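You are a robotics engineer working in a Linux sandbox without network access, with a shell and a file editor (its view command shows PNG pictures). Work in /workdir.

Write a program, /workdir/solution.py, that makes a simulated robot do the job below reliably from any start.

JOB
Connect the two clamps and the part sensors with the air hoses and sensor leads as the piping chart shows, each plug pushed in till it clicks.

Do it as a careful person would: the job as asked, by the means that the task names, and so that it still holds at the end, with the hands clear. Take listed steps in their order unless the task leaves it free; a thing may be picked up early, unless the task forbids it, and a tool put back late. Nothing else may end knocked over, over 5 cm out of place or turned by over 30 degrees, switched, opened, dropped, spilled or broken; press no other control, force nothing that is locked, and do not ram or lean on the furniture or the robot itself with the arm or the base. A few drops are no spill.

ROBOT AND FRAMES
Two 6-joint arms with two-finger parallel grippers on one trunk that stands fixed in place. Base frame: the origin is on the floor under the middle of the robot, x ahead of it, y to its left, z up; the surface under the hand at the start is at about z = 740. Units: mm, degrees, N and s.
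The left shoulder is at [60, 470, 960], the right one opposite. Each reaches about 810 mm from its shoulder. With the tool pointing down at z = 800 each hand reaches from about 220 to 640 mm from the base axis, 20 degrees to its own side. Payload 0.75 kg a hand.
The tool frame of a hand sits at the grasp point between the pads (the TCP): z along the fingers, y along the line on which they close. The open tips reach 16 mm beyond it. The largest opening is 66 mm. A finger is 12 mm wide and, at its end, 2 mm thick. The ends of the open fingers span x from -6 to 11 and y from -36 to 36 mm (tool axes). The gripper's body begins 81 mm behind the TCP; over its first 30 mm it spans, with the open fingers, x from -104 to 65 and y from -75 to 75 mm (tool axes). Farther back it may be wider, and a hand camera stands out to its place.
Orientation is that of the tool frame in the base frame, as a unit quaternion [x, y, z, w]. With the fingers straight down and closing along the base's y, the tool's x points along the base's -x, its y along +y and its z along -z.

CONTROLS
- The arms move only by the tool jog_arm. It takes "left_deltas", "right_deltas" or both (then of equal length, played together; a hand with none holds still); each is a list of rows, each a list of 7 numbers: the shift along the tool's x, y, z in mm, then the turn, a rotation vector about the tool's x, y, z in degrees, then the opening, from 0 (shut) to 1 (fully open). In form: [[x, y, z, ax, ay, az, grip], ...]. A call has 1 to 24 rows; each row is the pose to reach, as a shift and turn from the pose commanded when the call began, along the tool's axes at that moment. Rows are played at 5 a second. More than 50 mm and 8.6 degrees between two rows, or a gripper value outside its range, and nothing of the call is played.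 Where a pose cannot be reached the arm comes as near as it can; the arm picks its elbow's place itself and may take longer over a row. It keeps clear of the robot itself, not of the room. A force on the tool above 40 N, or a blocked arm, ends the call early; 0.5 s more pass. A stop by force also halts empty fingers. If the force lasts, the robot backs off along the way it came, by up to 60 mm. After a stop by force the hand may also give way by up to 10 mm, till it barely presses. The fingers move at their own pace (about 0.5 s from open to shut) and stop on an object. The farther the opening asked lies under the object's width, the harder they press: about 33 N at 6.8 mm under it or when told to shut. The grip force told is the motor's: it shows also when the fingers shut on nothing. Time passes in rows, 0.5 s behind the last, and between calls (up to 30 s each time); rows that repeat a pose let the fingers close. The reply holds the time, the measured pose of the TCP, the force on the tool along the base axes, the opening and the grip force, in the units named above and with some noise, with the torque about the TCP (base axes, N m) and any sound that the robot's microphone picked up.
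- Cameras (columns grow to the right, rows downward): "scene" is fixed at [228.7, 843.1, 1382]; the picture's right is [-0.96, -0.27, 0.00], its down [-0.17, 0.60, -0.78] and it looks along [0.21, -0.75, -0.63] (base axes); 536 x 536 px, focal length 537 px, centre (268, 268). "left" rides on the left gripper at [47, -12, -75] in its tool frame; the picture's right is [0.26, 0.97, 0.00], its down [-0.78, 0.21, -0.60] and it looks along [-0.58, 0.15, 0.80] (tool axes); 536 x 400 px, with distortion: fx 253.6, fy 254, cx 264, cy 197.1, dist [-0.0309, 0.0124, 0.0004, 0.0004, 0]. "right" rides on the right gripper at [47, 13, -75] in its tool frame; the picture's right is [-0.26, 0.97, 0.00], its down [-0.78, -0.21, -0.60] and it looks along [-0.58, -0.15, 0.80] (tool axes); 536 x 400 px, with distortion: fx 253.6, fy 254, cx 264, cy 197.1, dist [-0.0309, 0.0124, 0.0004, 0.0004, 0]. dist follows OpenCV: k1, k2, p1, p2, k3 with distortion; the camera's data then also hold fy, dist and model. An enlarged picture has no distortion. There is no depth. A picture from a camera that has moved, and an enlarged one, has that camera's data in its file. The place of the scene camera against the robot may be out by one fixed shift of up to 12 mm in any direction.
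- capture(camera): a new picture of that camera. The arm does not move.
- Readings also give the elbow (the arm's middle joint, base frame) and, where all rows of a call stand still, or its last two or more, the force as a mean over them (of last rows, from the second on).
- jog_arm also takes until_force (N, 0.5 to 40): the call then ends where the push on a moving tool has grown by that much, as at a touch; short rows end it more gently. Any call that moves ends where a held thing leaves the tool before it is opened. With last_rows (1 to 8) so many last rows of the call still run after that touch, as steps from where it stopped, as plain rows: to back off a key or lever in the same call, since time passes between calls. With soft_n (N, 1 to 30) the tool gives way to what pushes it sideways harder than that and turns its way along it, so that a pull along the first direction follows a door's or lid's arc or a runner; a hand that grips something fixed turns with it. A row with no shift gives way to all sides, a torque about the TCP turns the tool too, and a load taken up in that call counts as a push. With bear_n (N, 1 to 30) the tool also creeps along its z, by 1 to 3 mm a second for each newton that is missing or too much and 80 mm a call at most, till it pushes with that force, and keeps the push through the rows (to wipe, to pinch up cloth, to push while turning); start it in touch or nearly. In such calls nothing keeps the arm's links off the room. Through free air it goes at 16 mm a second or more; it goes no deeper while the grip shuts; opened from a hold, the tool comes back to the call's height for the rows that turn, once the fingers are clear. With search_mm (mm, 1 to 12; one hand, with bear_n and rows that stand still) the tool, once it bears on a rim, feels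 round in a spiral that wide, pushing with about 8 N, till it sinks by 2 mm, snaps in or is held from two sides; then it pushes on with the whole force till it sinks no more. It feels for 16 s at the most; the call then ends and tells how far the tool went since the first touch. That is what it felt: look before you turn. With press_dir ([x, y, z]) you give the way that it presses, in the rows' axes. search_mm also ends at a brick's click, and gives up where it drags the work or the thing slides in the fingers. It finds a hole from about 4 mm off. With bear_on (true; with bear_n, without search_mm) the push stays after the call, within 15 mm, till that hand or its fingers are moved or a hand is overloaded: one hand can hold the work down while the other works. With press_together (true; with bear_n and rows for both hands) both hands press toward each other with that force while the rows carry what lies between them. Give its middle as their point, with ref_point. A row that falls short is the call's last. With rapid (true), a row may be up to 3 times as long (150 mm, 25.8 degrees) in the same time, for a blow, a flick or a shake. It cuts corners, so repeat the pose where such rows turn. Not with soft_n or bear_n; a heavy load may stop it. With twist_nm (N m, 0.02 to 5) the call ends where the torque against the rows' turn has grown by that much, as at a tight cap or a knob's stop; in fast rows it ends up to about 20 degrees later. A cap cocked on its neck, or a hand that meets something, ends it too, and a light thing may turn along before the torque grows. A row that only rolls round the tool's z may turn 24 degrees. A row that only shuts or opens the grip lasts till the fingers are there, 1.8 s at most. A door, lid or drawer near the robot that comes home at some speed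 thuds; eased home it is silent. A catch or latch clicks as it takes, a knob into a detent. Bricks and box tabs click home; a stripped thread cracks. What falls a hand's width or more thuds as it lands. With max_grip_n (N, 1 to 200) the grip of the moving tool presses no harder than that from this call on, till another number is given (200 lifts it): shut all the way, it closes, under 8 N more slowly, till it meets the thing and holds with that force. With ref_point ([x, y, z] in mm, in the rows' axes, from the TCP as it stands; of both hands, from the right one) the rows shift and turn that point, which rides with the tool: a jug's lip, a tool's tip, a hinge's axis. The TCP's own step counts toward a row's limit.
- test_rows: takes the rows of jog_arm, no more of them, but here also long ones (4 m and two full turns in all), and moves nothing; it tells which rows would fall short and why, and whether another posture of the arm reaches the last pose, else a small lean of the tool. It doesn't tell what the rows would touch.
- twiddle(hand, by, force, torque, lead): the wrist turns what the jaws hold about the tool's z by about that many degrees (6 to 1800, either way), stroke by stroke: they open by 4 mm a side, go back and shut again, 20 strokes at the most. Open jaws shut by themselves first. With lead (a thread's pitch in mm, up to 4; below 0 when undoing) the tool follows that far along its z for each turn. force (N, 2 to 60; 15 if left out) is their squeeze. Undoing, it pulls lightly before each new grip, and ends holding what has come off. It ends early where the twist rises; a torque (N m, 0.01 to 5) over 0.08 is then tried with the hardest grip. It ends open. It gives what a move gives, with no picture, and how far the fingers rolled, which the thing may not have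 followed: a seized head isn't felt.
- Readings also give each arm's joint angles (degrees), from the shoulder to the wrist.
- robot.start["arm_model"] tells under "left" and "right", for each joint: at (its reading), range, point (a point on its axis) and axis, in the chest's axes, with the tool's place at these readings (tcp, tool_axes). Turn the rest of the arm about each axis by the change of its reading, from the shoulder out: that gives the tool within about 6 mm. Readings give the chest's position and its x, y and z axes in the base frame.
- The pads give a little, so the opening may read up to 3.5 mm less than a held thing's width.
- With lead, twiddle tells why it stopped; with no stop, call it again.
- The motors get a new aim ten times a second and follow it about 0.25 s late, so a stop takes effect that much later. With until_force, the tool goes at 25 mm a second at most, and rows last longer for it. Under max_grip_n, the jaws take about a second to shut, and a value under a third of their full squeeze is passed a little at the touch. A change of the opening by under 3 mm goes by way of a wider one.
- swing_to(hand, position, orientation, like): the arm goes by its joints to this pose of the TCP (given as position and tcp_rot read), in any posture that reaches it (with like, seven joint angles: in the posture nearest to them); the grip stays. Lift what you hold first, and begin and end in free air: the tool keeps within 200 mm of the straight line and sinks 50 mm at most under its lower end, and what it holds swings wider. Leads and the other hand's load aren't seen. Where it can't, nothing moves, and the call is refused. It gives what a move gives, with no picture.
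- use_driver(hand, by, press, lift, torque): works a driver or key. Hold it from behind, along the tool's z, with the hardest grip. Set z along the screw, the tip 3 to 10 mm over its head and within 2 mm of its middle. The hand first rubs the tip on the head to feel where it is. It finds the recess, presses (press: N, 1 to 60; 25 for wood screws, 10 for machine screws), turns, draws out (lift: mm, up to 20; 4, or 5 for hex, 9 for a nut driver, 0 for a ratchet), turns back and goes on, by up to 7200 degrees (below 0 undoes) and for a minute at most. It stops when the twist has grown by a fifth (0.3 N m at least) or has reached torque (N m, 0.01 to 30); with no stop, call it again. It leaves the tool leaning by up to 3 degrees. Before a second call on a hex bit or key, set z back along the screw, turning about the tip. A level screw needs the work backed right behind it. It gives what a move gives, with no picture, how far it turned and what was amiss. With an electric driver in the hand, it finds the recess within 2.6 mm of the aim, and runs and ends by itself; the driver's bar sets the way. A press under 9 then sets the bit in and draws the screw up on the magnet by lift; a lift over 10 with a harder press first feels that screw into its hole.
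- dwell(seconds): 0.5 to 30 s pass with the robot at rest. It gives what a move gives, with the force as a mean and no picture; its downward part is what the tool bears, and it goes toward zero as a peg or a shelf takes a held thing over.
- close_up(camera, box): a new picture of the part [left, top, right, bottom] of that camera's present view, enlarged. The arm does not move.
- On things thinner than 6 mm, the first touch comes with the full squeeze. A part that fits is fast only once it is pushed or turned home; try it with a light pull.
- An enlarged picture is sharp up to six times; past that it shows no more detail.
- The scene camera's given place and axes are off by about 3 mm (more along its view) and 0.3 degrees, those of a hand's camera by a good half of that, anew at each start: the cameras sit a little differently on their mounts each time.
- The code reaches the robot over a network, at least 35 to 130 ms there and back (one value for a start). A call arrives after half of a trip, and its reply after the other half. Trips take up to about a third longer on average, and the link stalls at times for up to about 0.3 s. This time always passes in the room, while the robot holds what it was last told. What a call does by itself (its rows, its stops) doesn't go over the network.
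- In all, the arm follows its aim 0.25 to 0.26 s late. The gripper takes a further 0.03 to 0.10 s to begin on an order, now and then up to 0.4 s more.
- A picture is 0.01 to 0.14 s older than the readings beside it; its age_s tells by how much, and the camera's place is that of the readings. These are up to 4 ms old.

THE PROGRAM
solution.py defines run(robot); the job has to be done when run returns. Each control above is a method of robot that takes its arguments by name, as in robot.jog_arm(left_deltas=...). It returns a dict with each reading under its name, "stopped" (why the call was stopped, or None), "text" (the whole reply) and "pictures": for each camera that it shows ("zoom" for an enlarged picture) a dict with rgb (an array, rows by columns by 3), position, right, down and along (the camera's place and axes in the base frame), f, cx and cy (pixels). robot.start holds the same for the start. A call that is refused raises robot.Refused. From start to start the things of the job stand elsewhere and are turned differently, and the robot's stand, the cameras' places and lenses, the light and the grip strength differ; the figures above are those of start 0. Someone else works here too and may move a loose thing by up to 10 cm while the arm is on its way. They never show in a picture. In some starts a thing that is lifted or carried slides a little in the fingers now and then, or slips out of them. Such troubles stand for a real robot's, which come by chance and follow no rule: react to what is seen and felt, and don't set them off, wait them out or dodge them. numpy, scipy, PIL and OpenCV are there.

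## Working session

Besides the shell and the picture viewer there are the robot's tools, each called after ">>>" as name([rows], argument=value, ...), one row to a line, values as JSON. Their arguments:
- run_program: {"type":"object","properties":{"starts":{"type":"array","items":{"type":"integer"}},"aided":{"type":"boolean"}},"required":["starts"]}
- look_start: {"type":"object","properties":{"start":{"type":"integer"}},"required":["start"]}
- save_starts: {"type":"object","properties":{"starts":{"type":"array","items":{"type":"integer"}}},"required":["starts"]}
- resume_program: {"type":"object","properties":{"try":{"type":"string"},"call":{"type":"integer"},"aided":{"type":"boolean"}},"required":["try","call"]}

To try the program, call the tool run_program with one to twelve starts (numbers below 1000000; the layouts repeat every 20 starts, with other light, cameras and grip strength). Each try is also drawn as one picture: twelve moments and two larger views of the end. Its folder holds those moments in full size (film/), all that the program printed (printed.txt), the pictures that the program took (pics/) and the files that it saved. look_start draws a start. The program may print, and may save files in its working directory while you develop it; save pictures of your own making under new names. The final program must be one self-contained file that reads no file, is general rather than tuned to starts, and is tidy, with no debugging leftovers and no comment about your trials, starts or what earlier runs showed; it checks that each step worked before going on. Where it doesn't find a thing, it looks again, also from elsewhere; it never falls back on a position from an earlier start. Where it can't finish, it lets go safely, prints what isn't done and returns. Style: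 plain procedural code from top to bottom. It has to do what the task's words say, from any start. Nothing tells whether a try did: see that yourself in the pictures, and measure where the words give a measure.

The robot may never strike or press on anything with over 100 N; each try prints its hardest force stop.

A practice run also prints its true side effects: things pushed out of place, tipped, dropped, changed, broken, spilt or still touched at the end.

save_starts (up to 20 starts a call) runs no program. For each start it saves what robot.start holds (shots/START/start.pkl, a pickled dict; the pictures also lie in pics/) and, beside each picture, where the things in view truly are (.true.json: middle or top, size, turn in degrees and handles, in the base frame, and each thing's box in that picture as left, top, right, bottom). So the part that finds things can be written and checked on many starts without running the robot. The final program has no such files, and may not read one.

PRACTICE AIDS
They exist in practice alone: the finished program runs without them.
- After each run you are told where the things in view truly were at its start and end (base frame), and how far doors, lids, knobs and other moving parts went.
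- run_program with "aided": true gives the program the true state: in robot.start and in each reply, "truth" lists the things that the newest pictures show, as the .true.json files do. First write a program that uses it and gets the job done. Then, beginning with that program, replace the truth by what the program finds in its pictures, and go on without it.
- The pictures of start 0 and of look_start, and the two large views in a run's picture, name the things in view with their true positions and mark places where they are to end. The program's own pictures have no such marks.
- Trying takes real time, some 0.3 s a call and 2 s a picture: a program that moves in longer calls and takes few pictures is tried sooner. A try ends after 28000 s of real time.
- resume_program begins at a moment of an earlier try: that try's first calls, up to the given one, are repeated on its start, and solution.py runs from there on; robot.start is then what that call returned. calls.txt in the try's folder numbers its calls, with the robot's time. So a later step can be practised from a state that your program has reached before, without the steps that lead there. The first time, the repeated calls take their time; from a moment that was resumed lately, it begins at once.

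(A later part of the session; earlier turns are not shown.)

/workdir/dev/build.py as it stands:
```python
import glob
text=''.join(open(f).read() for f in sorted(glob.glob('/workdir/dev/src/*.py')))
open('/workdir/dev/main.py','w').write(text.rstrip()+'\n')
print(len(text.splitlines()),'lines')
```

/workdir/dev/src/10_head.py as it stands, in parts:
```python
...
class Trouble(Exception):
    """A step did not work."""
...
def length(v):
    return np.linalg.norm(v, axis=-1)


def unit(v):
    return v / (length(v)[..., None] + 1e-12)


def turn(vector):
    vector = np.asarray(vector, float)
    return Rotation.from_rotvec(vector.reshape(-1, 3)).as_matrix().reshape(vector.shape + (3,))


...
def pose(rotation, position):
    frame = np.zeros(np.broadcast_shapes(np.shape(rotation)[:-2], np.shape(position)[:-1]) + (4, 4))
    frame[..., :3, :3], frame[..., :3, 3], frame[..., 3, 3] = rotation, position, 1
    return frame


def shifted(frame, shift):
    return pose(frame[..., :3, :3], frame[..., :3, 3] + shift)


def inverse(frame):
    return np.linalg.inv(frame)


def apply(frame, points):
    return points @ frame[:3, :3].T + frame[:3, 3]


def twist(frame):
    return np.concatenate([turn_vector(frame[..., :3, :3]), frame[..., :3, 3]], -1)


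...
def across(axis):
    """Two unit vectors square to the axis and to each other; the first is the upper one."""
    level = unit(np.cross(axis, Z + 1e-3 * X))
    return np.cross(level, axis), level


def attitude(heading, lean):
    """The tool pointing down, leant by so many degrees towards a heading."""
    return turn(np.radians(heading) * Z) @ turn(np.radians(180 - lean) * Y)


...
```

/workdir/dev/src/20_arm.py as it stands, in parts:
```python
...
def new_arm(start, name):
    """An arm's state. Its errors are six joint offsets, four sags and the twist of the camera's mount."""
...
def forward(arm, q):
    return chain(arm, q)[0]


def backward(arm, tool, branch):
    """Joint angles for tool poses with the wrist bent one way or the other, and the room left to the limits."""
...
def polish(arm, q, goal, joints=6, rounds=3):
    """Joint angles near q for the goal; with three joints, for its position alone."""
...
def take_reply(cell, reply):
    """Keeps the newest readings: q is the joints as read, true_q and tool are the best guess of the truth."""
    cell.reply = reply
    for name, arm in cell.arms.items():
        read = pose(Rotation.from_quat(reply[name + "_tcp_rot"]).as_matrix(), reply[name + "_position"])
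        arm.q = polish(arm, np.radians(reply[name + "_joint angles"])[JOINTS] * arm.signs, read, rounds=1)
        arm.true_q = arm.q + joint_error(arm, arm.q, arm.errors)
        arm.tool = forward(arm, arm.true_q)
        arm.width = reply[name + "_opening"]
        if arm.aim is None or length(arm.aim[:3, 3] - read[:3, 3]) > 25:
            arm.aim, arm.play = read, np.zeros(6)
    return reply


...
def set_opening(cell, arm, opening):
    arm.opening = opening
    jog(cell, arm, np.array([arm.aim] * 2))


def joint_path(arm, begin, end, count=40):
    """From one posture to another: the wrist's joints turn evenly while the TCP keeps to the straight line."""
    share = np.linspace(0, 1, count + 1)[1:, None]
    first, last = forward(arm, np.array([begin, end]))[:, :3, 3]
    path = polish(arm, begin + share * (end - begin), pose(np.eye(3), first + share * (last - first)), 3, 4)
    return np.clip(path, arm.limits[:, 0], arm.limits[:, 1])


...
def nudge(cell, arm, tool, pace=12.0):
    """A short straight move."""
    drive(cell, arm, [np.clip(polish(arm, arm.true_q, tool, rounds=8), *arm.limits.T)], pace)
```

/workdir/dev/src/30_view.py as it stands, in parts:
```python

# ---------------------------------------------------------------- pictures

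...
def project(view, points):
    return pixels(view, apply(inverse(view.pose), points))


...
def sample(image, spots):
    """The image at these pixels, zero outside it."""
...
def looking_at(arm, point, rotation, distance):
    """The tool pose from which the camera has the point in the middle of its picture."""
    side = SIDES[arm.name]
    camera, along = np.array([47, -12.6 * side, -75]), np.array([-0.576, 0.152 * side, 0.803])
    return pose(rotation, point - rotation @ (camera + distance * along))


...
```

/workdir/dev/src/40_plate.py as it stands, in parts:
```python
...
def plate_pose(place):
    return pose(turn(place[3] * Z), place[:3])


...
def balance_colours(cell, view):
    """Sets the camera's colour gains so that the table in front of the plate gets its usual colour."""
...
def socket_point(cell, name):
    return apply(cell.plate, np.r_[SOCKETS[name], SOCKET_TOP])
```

```bash
cd /workdir/dev/src
cat > 50_travel.py <<'E'

# ---------------------------------------------------------------- keeping clear, and looking about

HIGH = 1000.0
FINGERTIP = [(-2, 0, 16), (8, 0, 16), (-2, 2, 16), (8, 2, 16)]
FINGER = [(x, y, z) for z, low, high, thick in ((0, -6, 11, 6), (-18, -15, 16, 12), (-36, -24, 21, 18), (-55, -33, 27, 24))
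          for x in (low, high) for y in (0, thick)]
BODY = ([(x, y, z) for x in (-33, 27) for y in (0, 19, 38, 57, 75) for z in (-81, -112)]
        + [(x, y, z) for x, z in ((65, -72), (65, -92), (45, -60), (-104, -96), (-85, -90), (-60, -90), (-104, -125))
           for y in (0, 24)] + [(x, 35, z) for x in (-35, 35) for z in (-150, -200)])


def hand_points(opening):
    """Points on the outside of the hand, the eight on the fingertips first."""
    half = np.vstack([np.array(FINGERTIP + FINGER) + opening / 2 * Y, BODY])
    return np.stack([half, half * [1, -1, 1]], 1).reshape(-1, 3)


def box_gap(points, boxes):
    x, y, z = (points[..., axis, None] for axis in range(3))
    x0, x1, y0, y1, top = np.array(boxes, float).T
    return np.maximum(np.maximum(np.maximum(x0 - x, x - x1), np.maximum(y0 - y, y - y1)), z - top).min(-1)


def free_space(cell, points):
    """Distance from points to the stand, the plate's blocks, the chart and the plugs that are in."""
    boxes = [(x0, x1, *sorted((side * y0, side * y1)), top) for x0, x1, y0, y1, top in BLOCKS for side in (1, -1)]
    for name, (x, y) in SOCKETS.items():
        boxes.append((x - 10, x + 10, y - 10, y + 10, 125 if name in cell.seated else SOCKET_TOP))
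    return np.minimum(box_gap(apply(inverse(cell.plate), points), boxes), box_gap(points, [STAND]))


def clearance(cell, tools, opening):
    """How near the hand comes to fixed things at these poses. The fingertips may brush the table."""
    points = np.einsum("...ij,pj->...pi", tools[..., :3, :3], hand_points(opening)) + tools[..., None, :3, 3]
    height = points[..., 2] - cell.place[2]
    height[..., :24] += 10
    return np.minimum(free_space(cell, points), height).min(-1)


def raised(arm, q, height):
    """The posture with the tool straight above where it is at q, at that height if it is not higher."""
    tool = forward(arm, q)
    for rise in np.linspace(0, max(0.0, height - tool[2, 3]), 5)[1:]:
        higher, room = backward(arm, shifted(tool, rise * Z), np.sign(q[4]))
        if room < 0 or np.abs(higher - q).max() > 0.7:
            higher = np.clip(polish(arm, q, shifted(tool, rise * Z), 3, 5), *arm.limits.T)
        q = higher
    return q


def travel(cell, arm, goal):
    """Takes the empty hand to a posture: up, across above the lines, and down."""
    for height in HIGH + np.array([-10, 30, 70, 110]):
        up, over = raised(arm, arm.true_q, height), raised(arm, goal, height)
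        tools = forward(arm, joint_path(arm, up, over, 20))
        if (hand_points(arm.opening) @ tools[:, 2, :3].T + tools[:, 2, 3]).min() > HIGH - 45:
            break
    drive(cell, arm, [up, over, goal])
    if length(arm.tool[:3, 3] - forward(arm, goal)[:3, 3]) > 30:
        raise Trouble(f"the {arm.name} arm did not get to its place")


def park(cell, arm):
    """Puts the hand out of the way, high up at its own side."""
    place = np.array([300, SIDES[arm.name] * 500, 1110])
    if length(arm.tool[:3, 3] - place) > 40:
        travel(cell, arm, backward(arm, pose(attitude(0, 0), place), 1)[0])


def make_way(cell, arm):
    for other in cell.arms.values():
        if other is not arm:
            park(cell, other)


def joint_travel(begin, end):
    """A measure of the effort of going from one posture to another, in radians."""
    return np.abs(end - begin).max(-1) + 0.3 * np.abs(end - begin).sum(-1) + 0.7 * (begin[..., 4] * end[..., 4] < 0)


def sight_lines(arm, tools, points):
    """For each tool pose and each point: the way from the camera to it, and how well it would show (0 to 1)."""
    cameras = tools @ arm.mount
    ways = points - cameras[:, None, :3, 3]
    seen = ways @ cameras[:, :3, :3]
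    u, v = SIDES[arm.name] * seen[..., 0] / np.maximum(seen[..., 2], 1), seen[..., 1] / np.maximum(seen[..., 2], 1)
    free = (v < np.maximum(-0.36, -0.23 + 0.47 * (u - 0.34)) * (u > -0.28) - 0.36 * (u <= -0.28)) | (
        (u > -0.26 - 0.54 * np.maximum(v + 0.2, 0)) & (u < 0.24 + 0.18 * np.maximum(v, 0)))
    free &= (np.abs(u) < 0.98) & (np.abs(v) < 0.73)
    return unit(ways), free * np.minimum(1, 340 / length(ways)) ** 2


def survey(cell, points, count, earlier=()):
    """Takes pictures from above, chosen so that each of the points shows from two places at least."""
    middle = points.mean(0)
    places = np.mgrid[-180:181:60, -240:241:80, :1].reshape(3, -1).T + (middle[0], middle[1], HIGH)
    turns = np.array([attitude(heading, lean) for heading in range(-150, 151, 30) for lean in (-38, -20, 0)])
    tools = pose(turns[:, None], places[places[:, 0] > 200]).reshape(-1, 4, 4)
    choices = []
    for arm in cell.arms.values():
        q, room = backward(arm, tools, 1)
        usable = (room > 6) & (q[:, 4] > 0.25)
        if usable.any():
            choices.append((arm, q[usable], *sight_lines(arm, tools[usable], points)))
    views = list(earlier)
    for _ in range(count):
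        best = None
        for arm, q, ways, shows in choices:
            worth, cover = shows.copy(), np.zeros(len(points))
            for view in views:
                seen = sample(view.free, project(view, points)) > 0.9
                parallax = length(np.cross(ways, unit(points - view.pose[:3, 3])))
                worth *= np.where(seen, np.minimum(1, parallax / 0.3), 1)
                cover += seen
            worth = (worth * np.where(cover < 2, 1, 0.25)).mean(1) - 0.035 * joint_travel(arm.true_q, q)
            worth -= 0.15 * (bool(views) and views[-1].arm is not arm)
            if best is None or worth.max() > best[0]:
                best = worth.max(), arm, q[worth.argmax()]
        _, arm, q = best
        make_way(cell, arm)
        arm.opening = FULL_OPENING
        travel(cell, arm, q)
        views.append(take_view(cell, arm))
        sight_plate(cell, views[-1])
    return views


def learn_arm(cell, arm):
    """Finds the plate with this arm's camera and learns the arm's errors from several views of it."""
    side = SIDES[arm.name]
    for x, y, heading in ((390, 130, 0), (450, 30, -20), (330, 230, 0), (440, 250, -60), (330, 0, 0)):
        travel(cell, arm, backward(arm, pose(attitude(side * heading, -15), (x, side * y, 1050)), 1)[0])
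        view = take_view(cell, arm)
        if sight_plate(cell, view):
            break
    else:
        raise Trouble(f"the {arm.name} camera does not find the plate")
    balance_colours(cell, view)
    sighted = 0
    for y, heading, lean, distance in ((100, -50, -25, 300), (190, -100, -38, 290), (190, 0, 15, 330), (60, 0, 40, 330),
                                       (190, 60, -30, 290), (100, 0, -30, 300), (230, 30, 0, 300)):
        point = apply(cell.plate, np.array([-20, side * y, LABEL_TOP]))
        tool = looking_at(arm, point, attitude(side * heading, min(lean, 5)), distance)
        tool = pose(attitude(side * heading, lean), np.maximum(tool[:3, 3], [230, -900, HIGH - 10]))
        q, room = backward(arm, tool, 1)
        if room > 3 and sighted < 5:
            travel(cell, arm, q)
            sighted += sight_plate(cell, take_view(cell, arm))
    if sighted < 2:
        raise Trouble(f"the {arm.name} camera sees too little of the plate")
    arm.calibrated = True

E
cat > 70_handle.py <<'E'

# ---------------------------------------------------------------- taking a plug and pushing it in

GRIP_POINT = np.array([3.0, 0.0, 10.0])  # where the fingers hold a plug's body, in the tool's frame
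GRIP_BACK = 18.0  # how far that place lies behind the plug's shoulder
PICK_OPENING, RELEASE_OPENING = 32.0, 27.0
STAND_OFF = 45.0
HEADINGS = np.arange(-60, 61, 10)


def grip_pose(point, axis, side, lean):
    """The tool holding a plug at that point. It comes from that side, at the angle lean to the plug's axis."""
    cos, sin = np.cos(np.radians(lean))[..., None], np.sin(np.radians(lean))[..., None]
    forth, front = cos * axis - sin * side, sin * axis + cos * side
    rotation = np.stack([front, np.cross(forth, front), forth], -1)
    return pose(rotation, point - rotation @ GRIP_POINT)


def backed_off(tool, distance):
    return shifted(tool, -distance * tool[..., :3, 2])


def posture_cost(q, room):
    """Grows near the joints' limits and near a straight wrist."""
    return (np.where(room < 1.5, 1e3, np.maximum(0, 12 - room) / 8) + np.maximum(0, 0.3 - np.abs(q[..., 4])) * 6)


def nearness_cost(gap):
    return np.maximum(0, 8 - gap) * 0.15 + np.maximum(0, 2 - gap) * 1.5


def seat_options(cell, arm, held, socket):
    """Tool poses that seat a plug held so, one for each heading and bend of the wrist: pose, posture and cost."""
    upright = grip_pose(np.zeros(3), -Z, -turn((np.radians(HEADINGS) + cell.place[3])[:, None] * Z) @ X, np.array(90.0))
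    forth = unit(Z - held.axis * held.axis[2])
    tools = shifted(upright, socket_point(cell, socket) - upright[:, :3, 3]) @ inverse(
        pose(np.stack([held.axis, np.cross(forth, held.axis), forth], 1), held.point))
    cost = nearness_cost(clearance(cell, tools, RELEASE_OPENING)) + (HEADINGS / 30) ** 2
    options = []
    for branch in (1, -1):
        q, room = backward(arm, np.array([tools, shifted(tools, 30 * Z)]), branch)
        options.append((tools, q[0], cost + posture_cost(q, room).max(0)))
    return [np.concatenate(column) for column in zip(*options)]


def plan_grip(cell, plug, socket, only=None):
    """The best way to take a plug so that it can be seated in that socket: arm, lean, side, posture and cost."""
    upper, level = across(plug.axis)
    rolls = np.radians(np.r_[-30:31:6, 45:316:15])
    sides = np.cos(rolls)[:, None] * upper + np.sin(rolls)[:, None] * level
    best = SimpleNamespace(cost=np.inf)
    for lean in (50.0, 56.0, 62.0, 68.0):
        tools = grip_pose(plug.point - GRIP_BACK * plug.axis, plug.axis, sides, np.array(lean))
        both = np.array([tools, backed_off(tools, STAND_OFF)])
        cost = nearness_cost(clearance(cell, both, PICK_OPENING).min(0)) + abs(lean - 58) / 25
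        cost += 12 * tools[:, 2, 1] ** 2 + 4 * np.maximum(0, tools[:, 2, 2] + 0.5)
        axis = np.array([np.sin(np.radians(lean)), 0, np.cos(np.radians(lean))])
        held = SimpleNamespace(point=GRIP_POINT + GRIP_BACK * axis, axis=axis)
        for arm in [only] if only else cell.arms.values():
            _, seat_q, seat_cost = seat_options(cell, arm, held, socket)
            for branch in (1, -1):
                q, room = backward(arm, both, branch)
                total = cost + posture_cost(q, room).max(0) + (1.5 if only else 0.1) * joint_travel(arm.true_q, q[1])
                total += (seat_cost + 0.4 * joint_travel(q[0][:, None], seat_q)).min(1)
                at = total.argmin()
                if total[at] < best.cost:
                    best = SimpleNamespace(cost=total[at], arm=arm, lean=lean, side=sides[at], q=q[1, at], tool=tools[at])
    return best


def settle(cell, arm, goal, tolerance, tries=3):
    """Moves till the grip point is that near to where the goal has it."""
    for _ in range(tries):
        if length(apply(arm.tool, GRIP_POINT) - apply(goal, GRIP_POINT)) < tolerance:
            break
        nudge(cell, arm, goal)


def carry(cell, arm, held, socket):
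    """Lifts the plug, turns it upright and brings it to its socket from the front."""
    tools, q, cost = seat_options(cell, arm, held, socket)
    at = (cost + 0.4 * joint_travel(arm.true_q, q)).argmin()
    if cost[at] > 100:
        raise Trouble("the socket is out of reach for this hold")
    hover = shifted(tools[at], (PLUGS[SOCKET_COLOUR[socket]].stem + 14) * Z)
    porch = shifted(hover, 25 * Z - (SOCKETS[socket][0] + 105) * cell.plate[:3, 0])
    hover_q = polish(arm, q[at], hover, rounds=8)
    porch_q = np.clip(polish(arm, hover_q, porch, rounds=8), *arm.limits.T)
    for height in (850, 875, 900, 930):
        up, over = raised(arm, arm.true_q, height), raised(arm, porch_q, height)
        if clearance(cell, forward(arm, joint_path(arm, up, over, 20)), 16).min() > 12:
            break
    drive(cell, arm, [up, over, porch_q, hover_q], 22)
    return tools[at]


def upright_goal(held, tool, tip):
    """The tool pose nearest to this one that has the held plug upright with its tip at that point."""
    rotation = turn(np.cross(tool[:3, :3] @ held.axis, -Z)) @ tool[:3, :3]
    return pose(rotation, tip - rotation @ (held.point + PLUGS[held.colour].stem * held.axis))


def push_home(cell, arm):
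    """Feels for the hole and presses the plug down; tells whether it clicked."""
    down = arm.tool[:3, :3].T @ -Z
    reply = jog(cell, arm, np.array([arm.aim] * 5), bear_n=15, search_mm=5, press_dir=down.tolist())
    return any(sound in str(reply.get("heard")) for sound in ("snap", "click"))


def withdraw(cell, arm):
    """Lets go of a plug at the plate and backs out to the front."""
    set_opening(cell, arm, RELEASE_OPENING)
    back = backed_off(arm.tool, 45)
    depth = apply(inverse(cell.plate), back[:3, 3])[0]
    front = shifted(back, 15 * Z - (depth + 125) * cell.plate[:3, 0])
    back_q = np.clip(polish(arm, arm.true_q, back, rounds=8), *arm.limits.T)
    drive(cell, arm, [back_q, np.clip(polish(arm, back_q, front, rounds=8), *arm.limits.T)], 20)

E
cat > 60_plugs.py <<'E'
PLUGS = {"yellow": SimpleNamespace(stem=12.0), "blue": SimpleNamespace(stem=14.0), "black": SimpleNamespace(stem=14.0)}

E
cat > 90_run.py <<'E'

def new_cell(robot):
    start = robot.start
    cell = SimpleNamespace(robot=robot, arms={name: new_arm(start, name) for name in SIDES}, seated={},
                           sightings={name: [] for name in SIDES}, place=np.array([540, 0, TABLE, 0.0]))
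    cell.plate = plate_pose(cell.place)
    take_reply(cell, start)
    for name, arm in cell.arms.items():
        picture = start["pictures"][name]
        axes = Rotation.from_matrix(np.array([picture["right"], picture["down"], picture["along"]]).T).as_matrix()
        arm.mount = inverse(forward(arm, arm.q)) @ pose(axes, picture["position"])
    return cell
E
cd ..; python3 build.py
cat > dbg.py <<'E'
"""dev helpers: logging wrappers"""
import sys,os,pickle,time,threading,copy
import numpy as np
import main as M
from main import *
np.set_printoptions(suppress=True,precision=1,linewidth=200)
def watchdog(sec):
    def f():
        print('WATCHDOG'); sys.stdout.flush(); os._exit(3)
    t=threading.Timer(sec,f); t.daemon=True; t.start()
S=SimpleNamespace(n=0,calls=0,truth=None,log=None,tag='',t0=time.time())
def log(*a):
    if S.log is None: S.log=open('log.txt','w')
    print(f'[c{S.calls} v{S.n} {time.time()-S.t0:.0f}s]',*a,file=S.log); S.log.flush()
class Proxy:
    def __init__(s,robot): s._r=robot; s.start=robot.start; s.Refused=robot.Refused
    def __getattr__(s,name):
        f=getattr(s._r,name)
        def g(**kw):
            S.calls+=1; r=f(**kw)
            if r.get('truth'): S.truth=r['truth']['things'] if isinstance(r['truth'],dict) else r['truth']
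            if r.get('stopped') or r.get('heard'): log('  reply',name,r.get('stopped'),'| heard',r.get('heard'),[v for k,v in r.items() if 'went since' in k])
            return r
        return g
def strip(view):
    d={k:v for k,v in vars(view).items() if k in('q','mount','focal','centre','bend','pose','rims','name','truth','tag','tool','plate','seated')}
    d['rgb']=view.rgb.astype(np.uint8); d['armname']=view.arm.name; d['gains']=view.arm.gains; d['errors']=view.arm.errors.copy()
    d['free']=np.packbits(view.free>0.5)
    return d
def save(view): pickle.dump(strip(view),open(f'v{view.name:03d}.pkl','wb'))
def load(f):
    d=pickle.load(open(f,'rb')); v=SimpleNamespace(**d); v.rgb=v.rgb.astype(np.float32)
    v.free=np.unpackbits(v.free)[:v.rgb.shape[0]*v.rgb.shape[1]].reshape(v.rgb.shape[:2]).astype(np.float32)
    v.arm=SimpleNamespace(name=v.armname,gains=v.gains,errors=v.errors,calibrated=True)
    return v
def hook():
    tv,sp,dr=M.take_view,M.sight_plate,M.drive
    def take_view(cell,arm,box=None):
        S.truth=None; v=tv(cell,arm,box); S.n+=1; v.name=S.n; v.truth=S.truth; v.tag=S.tag; v.tool=arm.tool.copy(); v.plate=cell.plate.copy(); v.seated=list(cell.seated); save(v); return v
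    def sight_plate(cell,view):
        old=view.pose.copy(); t=time.process_time(); ok=sp(cell,view); d=twist(inverse(old)@view.pose); view.plate=cell.plate.copy()
        log('  sight',view.arm.name,'rims',view.rims,ok,'moved',np.degrees(d[:3]).round(2).tolist(),d[3:].round(1).tolist(),f'{time.process_time()-t:.1f}s'); save(view); return ok
    def drive(cell,arm,postures,pace=40.0):
        a=arm.tool[:3,3].copy(); dr(cell,arm,postures,pace); g=forward(arm,postures[-1])
        log('  drive',arm.name,g[:3,3].round().tolist(),'len',round(length(g[:3,3]-a)),'err',(arm.tool[:3,3]-g[:3,3]).round(1).tolist(),'dq',np.degrees(arm.true_q-postures[-1]).round(2).tolist(),'q',np.degrees(arm.true_q).round().tolist(),'F',cell.reply[arm.name+'_wrist_force'])
    M.take_view,M.sight_plate,M.drive=take_view,sight_plate,drive
def truth_lines(t):
    """[(colour,[plug,plug])], plug: point (shoulder), axis"""
    out=[]; t=t or []
    for k,x in enumerate(t):
        if 'corners' in x and 'plug' not in x['name'] and x['name'].split()[0] in PLUGS:
            c=x['name'].split()[0]; ps=[]
            for y in t[k+1:k+3]:
                if 'plug' not in y['name']: break
                ce=np.array(y['centre'],float); co=np.array(x['corners'],float); half=y['size'][2]/2
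                d=length(co-ce); e=co[np.abs(d-(half-2)).argmin()]; a=unit(ce-e)
                if np.abs(d-(half-2)).min()>5: continue
                ct=np.cos(np.radians(y['tilt'])); 
                if abs(ct)<0.9: a=np.r_[unit(a[:2])*np.sqrt(1-ct*ct),-ct]
                ps.append(SimpleNamespace(colour=c,axis=a,point=ce+a*(half-PLUGS[c].stem),centre=ce,tilt=y['tilt']))
            out.append((c,ps))
    return out
def scene(cell,name,around=None,size=None):
    p0=cell.robot.start['pictures']['scene']
    if around is None: r=cell.robot.capture(camera='scene'); p=r['pictures']['scene']
    else:
        d=np.array(around)-p0['position']; z=d@p0['along']; u=p0['cx']+p0['f']*(d@p0['right'])/z; v=p0['cy']+p0['f']*(d@p0['down'])/z; h=min(267,p0['f']*size/2/z)
        u=np.clip(u,h,536-h); v=np.clip(v,h,536-h)
        r=cell.robot.close_up(camera='scene',box=[float(u-h),float(v-h),float(u+h),float(v+h)]); p=r['pictures']['zoom']
    cv2.imwrite(f's{S.calls:04d}_{name}.png',p['rgb'][:,:,::-1])
E
cat > /workdir/solution.py <<'E'
import sys; sys.path.insert(0,'/workdir/dev')
from dbg import *
def run(robot):
    watchdog(900); hook()
    cell=M.new_cell(Proxy(robot)); pickle.dump(robot.start,open('start.pkl','wb'))
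    for arm in cell.arms.values():
        M.make_way(cell,arm); M.learn_arm(cell,arm)
        log('place',cell.place[:3],np.degrees(cell.place[3]),arm.name,np.degrees(arm.errors[:13]).round(2).tolist(),arm.errors[13:],'gains',arm.gains.round(2).tolist())
    for side in (-1,1):
        pts=apply(cell.plate,np.mgrid[-290:-79:30,0:521:40,8:9].reshape(3,-1).T*[1,side,1])
        S.tag='survey'; views=M.survey(cell,pts,3)
        arm=views[-1].arm
        lines=truth_lines(sum([v.truth or [] for v in views],[])); done=set()
        for c,ps in lines:
            for p in ps:
                y=apply(inverse(cell.plate),p.point)[1]*side
                if c in done or y<200: continue
                g=M.plan_grip(cell,p,('left ' if side>0 else 'right ')+{'yellow':'ARM','blue':'SHUT','black':'OPEN'}[c],None)
                log(c,p.point,'plan',g.cost,g.arm.name,g.lean,g.side.round(2).tolist())
                if g.cost>20: continue
                done.add(c); M.make_way(cell,g.arm); M.travel(cell,g.arm,M.raised(g.arm,g.q,830))
                S.tag='near '+c; M.take_view(cell,g.arm,[184,90,344,250])
    log('place',cell.place[:3],np.degrees(cell.place[3]))
    pickle.dump((cell.sightings,cell.place,[a.errors for a in cell.arms.values()]),open('calib.pkl','wb'))
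E
cat > fake.py <<'E'
"""kinematic stand-in for the robot, to catch coding errors (pictures are the start's)"""
import pickle,numpy as np,sys
sys.path.insert(0,'/workdir/dev')
import main as M
from main import *
class Fake:
    class Refused(Exception): pass
    def __init__(s,n=0):
        s.start=pickle.load(open(f'/workdir/shots/{n}/start.pkl','rb')); s.cell=M.new_cell(s); s.q={h:a.q.copy() for h,a in s.cell.arms.items()}; s.rows=0
    def reply(s):
        r=dict(s.start); r['stopped']=None
        for h,a in s.cell.arms.items():
            T=forward(a,s.q[h]); r[h+'_position']=T[:3,3].round(1).tolist(); r[h+'_tcp_rot']=Rotation.from_matrix(T[:3,:3]).as_quat().round(3).tolist()
            j=np.zeros(7); j[JOINTS]=np.degrees(s.q[h]*a.signs); r[h+'_joint angles']=j.round(1).tolist()
        return r
    def jog_arm(s,**kw):
        for h,a in s.cell.arms.items():
            rows=kw.get(h+'_deltas')
            if rows is None: continue
            assert 1<=len(rows)<=24
            T0=last=forward(a,s.q[h])
            for r in rows:
                T=T0@pose(turn(np.radians(r[3:6])),r[:3]); d=twist(inverse(last)@T); s.rows+=1
                assert length(d[3:])<=50 and np.degrees(length(d[:3]))<=8.6,d
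                s.q[h]=polish(a,s.q[h],T,rounds=12); last=T
        return s.reply()
    def capture(s,camera):
        r=s.reply(); p=dict(s.start['pictures'][camera]); a=s.cell.arms[camera]; C=forward(a,s.q[camera])@a.mount
        p.update(position=C[:3,3],right=C[:3,0],down=C[:3,1],along=C[:3,2]); r['pictures']={camera:p,'zoom':p}; return r
    def close_up(s,camera,box): return s.capture(camera)
E
cd /workdir/tmp; cat > t1.py <<'E'
import sys; sys.path.insert(0,'/workdir/dev')
from dbg import *
from fake import Fake
import time
for n in range(20):
    f=Fake(n); cell=M.new_cell(f)
    for h,arm in cell.arms.items():
        if n==0:
            print(h,np.degrees(arm.q),f.start[h+'_joint angles'],arm.tool[:3,3],f.start[h+'_position'],np.degrees(backward(arm,arm.tool,1)[0]),np.degrees(backward(arm,arm.tool,-1)[0]))
        v=M.take_view(cell,arm); t=time.time(); ok=M.sight_plate(cell,v); print(n,h,ok,v.rims,cell.place[:3],np.degrees(cell.place[3]).round(1),round(time.time()-t,1),end=' | ')
    print()
E
timeout 500 python3 t1.py
```

```text
795 lines
left [-52.7  20.9  68.8  -0.1  91.6 -52.4] [52.7, 20.9, 0.0, 68.7, 0.1, 91.6, 52.4] [ 337.5  105.1 1021.3] [337.5, 105.1, 1021.3] [-52.7  20.9  68.8  -0.1  91.6 -52.4] [-52.7  20.9  68.8 179.9 -91.6 127.6]
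0 left True 187 [510.2   3.9 740. ] -1.1 0.5 | right [51.5 14.3 72.5 -0.1 94.4 51.2] [51.5, 14.3, 0.0, 72.4, 0.0, 94.5, 51.2] [ 326.3 -136.2 1053.1] [326.3, -136.2, 1053.1] [51.5 14.3 72.5 -0.1 94.4 51.2] [  51.5   14.3   72.5  179.9  -94.4 -128.8]
0 right True 182 [508.1   1.9 739.9] -1.2 0.5 | 
1 left False 63 [540.   0. 740.] 0.0 0.5 | 1 right False 60 [540.   0. 740.] 0.0 0.5 | 
2 left True 144 [549.2  37.9 740. ] -3.1 0.5 | 2 right True 240 [568.5  48.2 740. ] -0.2 0.6 | 
3 left False 64 [540.   0. 740.] 0.0 0.5 | 3 right True 261 [ 525.6 -111.1  740.1] -3.2 0.5 | 
4 left False 67 [540.   0. 740.] 0.0 0.5 | 4 right True 292 [495.1 -88.7 740. ] 3.6 0.4 | 
5 left True 204 [512.5   4.7 740. ] -0.5 0.6 | 5 right True 171 [513.9   8.2 740. ] 0.1 0.5 | 
6 left False 70 [540.   0. 740.] 0.0 0.5 | 6 right True 262 [522.6 -94.4 740.1] -0.5 0.5 | 
7 left False 60 [540.   0. 740.] 0.0 0.5 | 7 right True 203 [ 554.2 -101.3  739.9] -1.5 0.5 | 
8 left True 184 [496.7  40.5 740. ] -4.3 0.6 | 8 right False 62 [496.7  40.5 740. ] -4.3 0.5 | 
9 left False 69 [540.   0. 740.] 0.0 0.6 | 9 right True 185 [ 560.8 -100.   740. ] -1.6 0.5 | 
10 left True 228 [554.7 -57.3 740. ] 1.3 0.6 | 10 right True 275 [552.7 -56.9 740. ] 0.1 0.6 | 
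11 left True 217 [579.6 -29.4 740. ] 5.4 0.5 | 11 right True 210 [558.7 -50.7 740.1] 0.9 0.5 | 
12 left False 74 [540.   0. 740.] 0.0 0.5 | 12 right True 161 [553.5 -45.2 740. ] 2.6 0.5 | 
13 left True 163 [511.4 -52.2 740. ] -3.5 0.5 | 13 right True 255 [507.8 -55.2 739.9] -3.0 0.5 | 
14 left True 217 [562.9 -54.7 740. ] -0.1 0.5 | 14 right True 230 [564.5 -50.6 740. ] 0.8 0.6 | 
15 left False 46 [540.   0. 740.] 0.0 0.6 | 15 right True 176 [556.   60.4 740. ] 3.1 0.5 | 
16 left False 47 [540.   0. 740.] 0.0 0.4 | 16 right True 130 [ 569.8 -117.8  739.9] -5.6 0.5 | 
17 left True 150 [ 504.  -101.4  740. ] -1.3 0.5 | 17 right True 239 [515.8 -91.8 740. ] -0.2 0.5 | 
18 left True 168 [555.2 -52.4 740. ] -1.9 0.5 | 18 right True 139 [562.2 -47.1 740. ] -1.3 0.5 | 
19 left True 195 [ 521.7 -145.7  740. ] 2.3 0.5 | 19 right True 211 [ 515.5 -151.3  740.2] -0.5 0.5 | 
```

```bash
cd /workdir/tmp; cat > t2.py <<'E'
import sys,os; sys.path.insert(0,'/workdir/dev'); sys.path.insert(0,'/workdir')
os.makedirs('/workdir/tmp/dry',exist_ok=True); os.chdir('/workdir/tmp/dry')
from dbg import *
import fake, json
n=int(sys.argv[1])
def sp(cell,view): view.rims=100; cell.place=np.array([508,2,740,-0.02]); cell.plate=plate_pose(cell.place); return True
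M.sight_plate=sp
T=json.load(open(f'/workdir/shots/{n}/pics/000_scene.true.json'))['things']
oc=fake.Fake.capture
def cap(s,camera): r=oc(s,camera); r['truth']=T; return r
fake.Fake.capture=cap
import solution
f=fake.Fake(n); solution.run(f); print('rows',f.rows)
E
timeout 200 python3 t2.py 0; cut -c1-200 dry/log.txt | grep -v sight
```

```text
rows 334
[c1 v0 0s]   drive right [300.0, -500.0, 1110.0] len 369 err [-0.9, -0.1, 3.8] dq [-0.22, -0.47, -0.35, 0.21, 0.15, -0.41] q [-7.0, -22.0, 102.0, 0.0, 99.0, -8.0] F [-0.2, -0.1, 0.8]
[c2 v0 0s]   drive left [390.0, 130.0, 1050.0] len 65 err [1.7, 0.0, -2.5] dq [0.19, 0.5, -0.34, -0.15, 0.1, 0.38] q [-42.0, 35.0, 42.0, -11.0, 114.0, -45.0] F [-0.4, -0.1, 0.5]
[c4 v1 0s]   drive left [460.0, 195.0, 990.0] len 111 err [-1.8, -1.2, -2.2] dq [-0.4, -0.06, 0.75, 0.35, -0.28, -0.02] q [-47.0, 43.0, 46.0, 33.0, 112.0, 61.0] F [-0.4, -0.1, 0.5]
[c6 v2 0s]   drive left [333.0, 155.0, 990.0] len 132 err [-1.2, -0.3, 7.1] dq [-0.03, -0.94, -0.1, -0.32, 0.1, -0.73] q [-55.0, 6.0, 97.0, 13.0, 69.0, -60.0] F [-0.4, -0.1, 0.5]
[c8 v3 0s]   drive left [330.0, 25.0, 990.0] len 130 err [1.9, -2.0, -4.6] dq [0.04, 1.03, -0.69, 0.27, 0.2, 0.03] q [-72.0, 25.0, 79.0, 41.0, 69.0, -85.0] F [-0.4, -0.1, 0.5]
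[c10 v4 0s]   drive left [507.0, 155.0, 990.0] len 219 err [1.6, 2.2, 0.6] dq [0.41, -0.05, 0.1, -0.36, -0.06, 0.04] q [-24.0, 43.0, 43.0, -30.0, 96.0, -88.0] F [-0.4, -0.1, 0.5]
[c12 v5 0s]   drive left [400.0, 141.0, 990.0] len 109 err [-3.1, 0.1, 5.0] dq [-0.41, -0.94, 0.53, 0.37, -0.08, 0.61] q [-44.0, 23.0, 71.0, 0.0, 86.0, -73.0] F [-0.4, -0.1, 0.5]
[c13 v6 0s] place [508.   2. 740.] -1.1459155902616465 left [0.0, 0.0, 0.0, 0.0, 0.0, 0.0, 0.0, 0.0, 0.0, 0.0, 0.0, 0.0, 0.0] [0. 0. 0.] gains [1.02, 1.0, 0.94]
[c14 v6 0s]   drive left [300.0, 500.0, 1110.0] len 389 err [0.9, 0.6, 3.1] dq [0.36, -0.07, -0.54, -0.3, 0.07, 0.08] q [7.0, -22.0, 102.0, -0.0, 99.0, 7.0] F [-0.4, -0.1, 0.5]
[c15 v6 0s]   drive right [390.0, -130.0, 1050.0] len 386 err [-1.3, 3.4, -8.2] dq [0.43, 0.92, 0.11, -0.07, -0.12, 0.77] q [42.0, 36.0, 42.0, 11.0, 114.0, 46.0] F [-0.2, -0.1, 0.8]
[c17 v7 0s]   drive right [453.0, -190.0, 990.0] len 104 err [0.0, -1.5, -2.2] dq [0.01, 0.05, 0.58, -0.38, -0.13, -0.71] q [47.0, 42.0, 47.0, -33.0, 113.0, -60.0] F [-0.2, -0.1, 0.8]
[c19 v8 0s]   drive right [325.0, -150.0, 990.0] len 134 err [-1.3, 0.2, 7.0] dq [-0.04, -0.99, -0.04, 0.47, 0.02, 0.64] q [56.0, 5.0, 97.0, -13.0, 69.0, 61.0] F [-0.2, -0.1, 0.8]
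[c21 v9 0s]   drive right [328.0, -20.0, 990.0] len 130 err [1.7, 2.0, -4.4] dq [0.01, 1.0, -0.65, -0.39, 0.22, 0.06] q [73.0, 25.0, 78.0, -41.0, 70.0, 85.0] F [-0.2, -0.1, 0.8]
[c23 v10 0s]   drive right [499.0, -150.0, 990.0] len 215 err [1.7, -2.0, 0.6] dq [-0.39, -0.01, 0.03, 0.36, -0.03, -0.02] q [25.0, 41.0, 46.0, 30.0, 95.0, 88.0] F [-0.2, -0.1, 0.8]
[c25 v11 0s]   drive right [391.0, -136.0, 990.0] len 111 err [-3.1, -0.3, 4.8] dq [0.38, -1.02, 0.68, -0.33, -0.24, -0.75] q [46.0, 22.0, 72.0, -0.0, 85.0, 75.0] F [-0.2, -0.1, 0.8]
[c26 v12 0s] place [508.   2. 740.] -1.1459155902616465 right [0.0, 0.0, 0.0, 0.0, 0.0, 0.0, 0.0, 0.0, 0.0, 0.0, 0.0, 0.0, 0.0] [0. 0. 0.] gains [1.03, 1.0, 0.91]
[c27 v12 0s]   drive right [318.0, -254.0, 1000.0] len 137 err [1.4, -0.9, 0.7] dq [-0.36, 0.01, -0.04, 0.26, 0.04, 0.1] q [19.0, -1.0, 111.0, 38.0, 81.0, 69.0] F [-0.2, -0.1, 0.8]
[c29 v13 0s]   drive right [318.0, -94.0, 1000.0] len 161 err [0.4, 3.6, -4.5] dq [0.38, 0.99, -0.58, -0.31, -0.06, 0.59] q [50.0, 10.0, 91.0, 14.0, 64.0, 136.0] F [-0.2, -0.1, 0.8]
[c31 v14 1s]   drive right [438.0, -174.0, 1000.0] len 146 err [2.1, -2.7, -0.0] dq [-0.38, 0.04, -0.08, -0.06, 0.11, 0.11] q [34.0, 12.0, 88.0, 10.0, 62.0, 151.0] F [-0.2, -0.1, 0.8]
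[c32 v15 1s] blue [ 266. -313.  748.] plan 2.6464789702672236 right 62.0 [0.11, 0.01, 0.99]
[c34 v15 1s]   drive right [267.0, -266.0, 830.0] len 258 err [-2.7, -3.6, -1.5] dq [-0.04, -0.05, 0.71, 0.07, -0.11, -0.12] q [54.0, 20.0, 116.0, -15.0, 70.0, -34.0] F [-0.2, -0.1, 0.8]
[c36 v16 1s]   drive right [300.0, -500.0, 1110.0] len 365 err [-1.4, 1.5, 7.3] dq [-0.02, -0.91, -0.67, 0.4, 0.24, 0.05] q [-7.0, -22.0, 101.0, 0.0, 100.0, -7.0] F [-0.2, -0.1, 0.8]
[c37 v16 1s]   drive left [328.0, 266.0, 1000.0] len 262 err [-0.0, -1.7, -5.3] dq [-0.39, 1.07, -0.06, 0.36, 0.09, 0.01] q [-51.0, 16.0, 90.0, 24.0, 105.0, 39.0] F [-0.4, -0.1, 0.5]
[c39 v17 1s]   drive left [328.0, 426.0, 1000.0] len 162 err [-3.0, 1.9, 1.1] dq [0.42, -1.04, 0.67, -0.41, -0.27, 0.02] q [-22.0, -12.0, 117.0, 18.0, 83.0, 64.0] F [-0.4, -0.1, 0.5]
[c41 v18 1s]   drive left [208.0, 346.0, 1000.0] len 143 err [-0.6, -1.2, -2.8] dq [-0.39, 1.0, -0.08, -0.0, 0.22, -0.77] q [-46.0, -16.0, 122.0, 5.0, 95.0, 14.0] F [-0.4, -0.1, 0.5]
[c42 v19 1s] blue [262. 473. 748.] plan 1.943085177638666 left 56.0 [0.11, 0.0, 0.99]
[c43 v19 1s]   drive left [267.0, 422.0, 830.0] len 193 err [1.2, 1.8, -0.2] dq [0.38, 0.03, 0.06, 0.37, -0.17, -0.01] q [-35.0, 10.0, 137.0, 28.0, 62.0, 37.0] F [-0.4, -0.1, 0.5]
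[c44 v20 1s] black [302.5 424.  748. ] plan 1.501314712330986 left 56.0 [0.0, -0.0, 1.0]
[c45 v20 1s]   drive left [300.0, 373.0, 830.0] len 60 err [0.0, 0.0, 0.0] dq [-0.01, -0.04, 0.05, 0.04, -0.06, -0.02] q [-42.0, 15.0, 128.0, 29.0, 63.0, 32.0] F [-0.4, -0.1, 0.5]
[c46 v21 1s] yellow [371. 480. 748.] plan 1.5445223206686187 left 56.0 [0.0, 0.0, 1.0]
[c47 v21 1s]   drive left [376.0, 429.0, 830.0] len 94 err [0.0, -0.0, 0.0] dq [0.02, 0.04, -0.07, -0.07, 0.07, -0.0] q [-25.0, 21.0, 118.0, 32.0, 64.0, 39.0] F [-0.4, -0.1, 0.5]
[c48 v22 1s] place [508.   2. 740.] -1.1459155902616465
```

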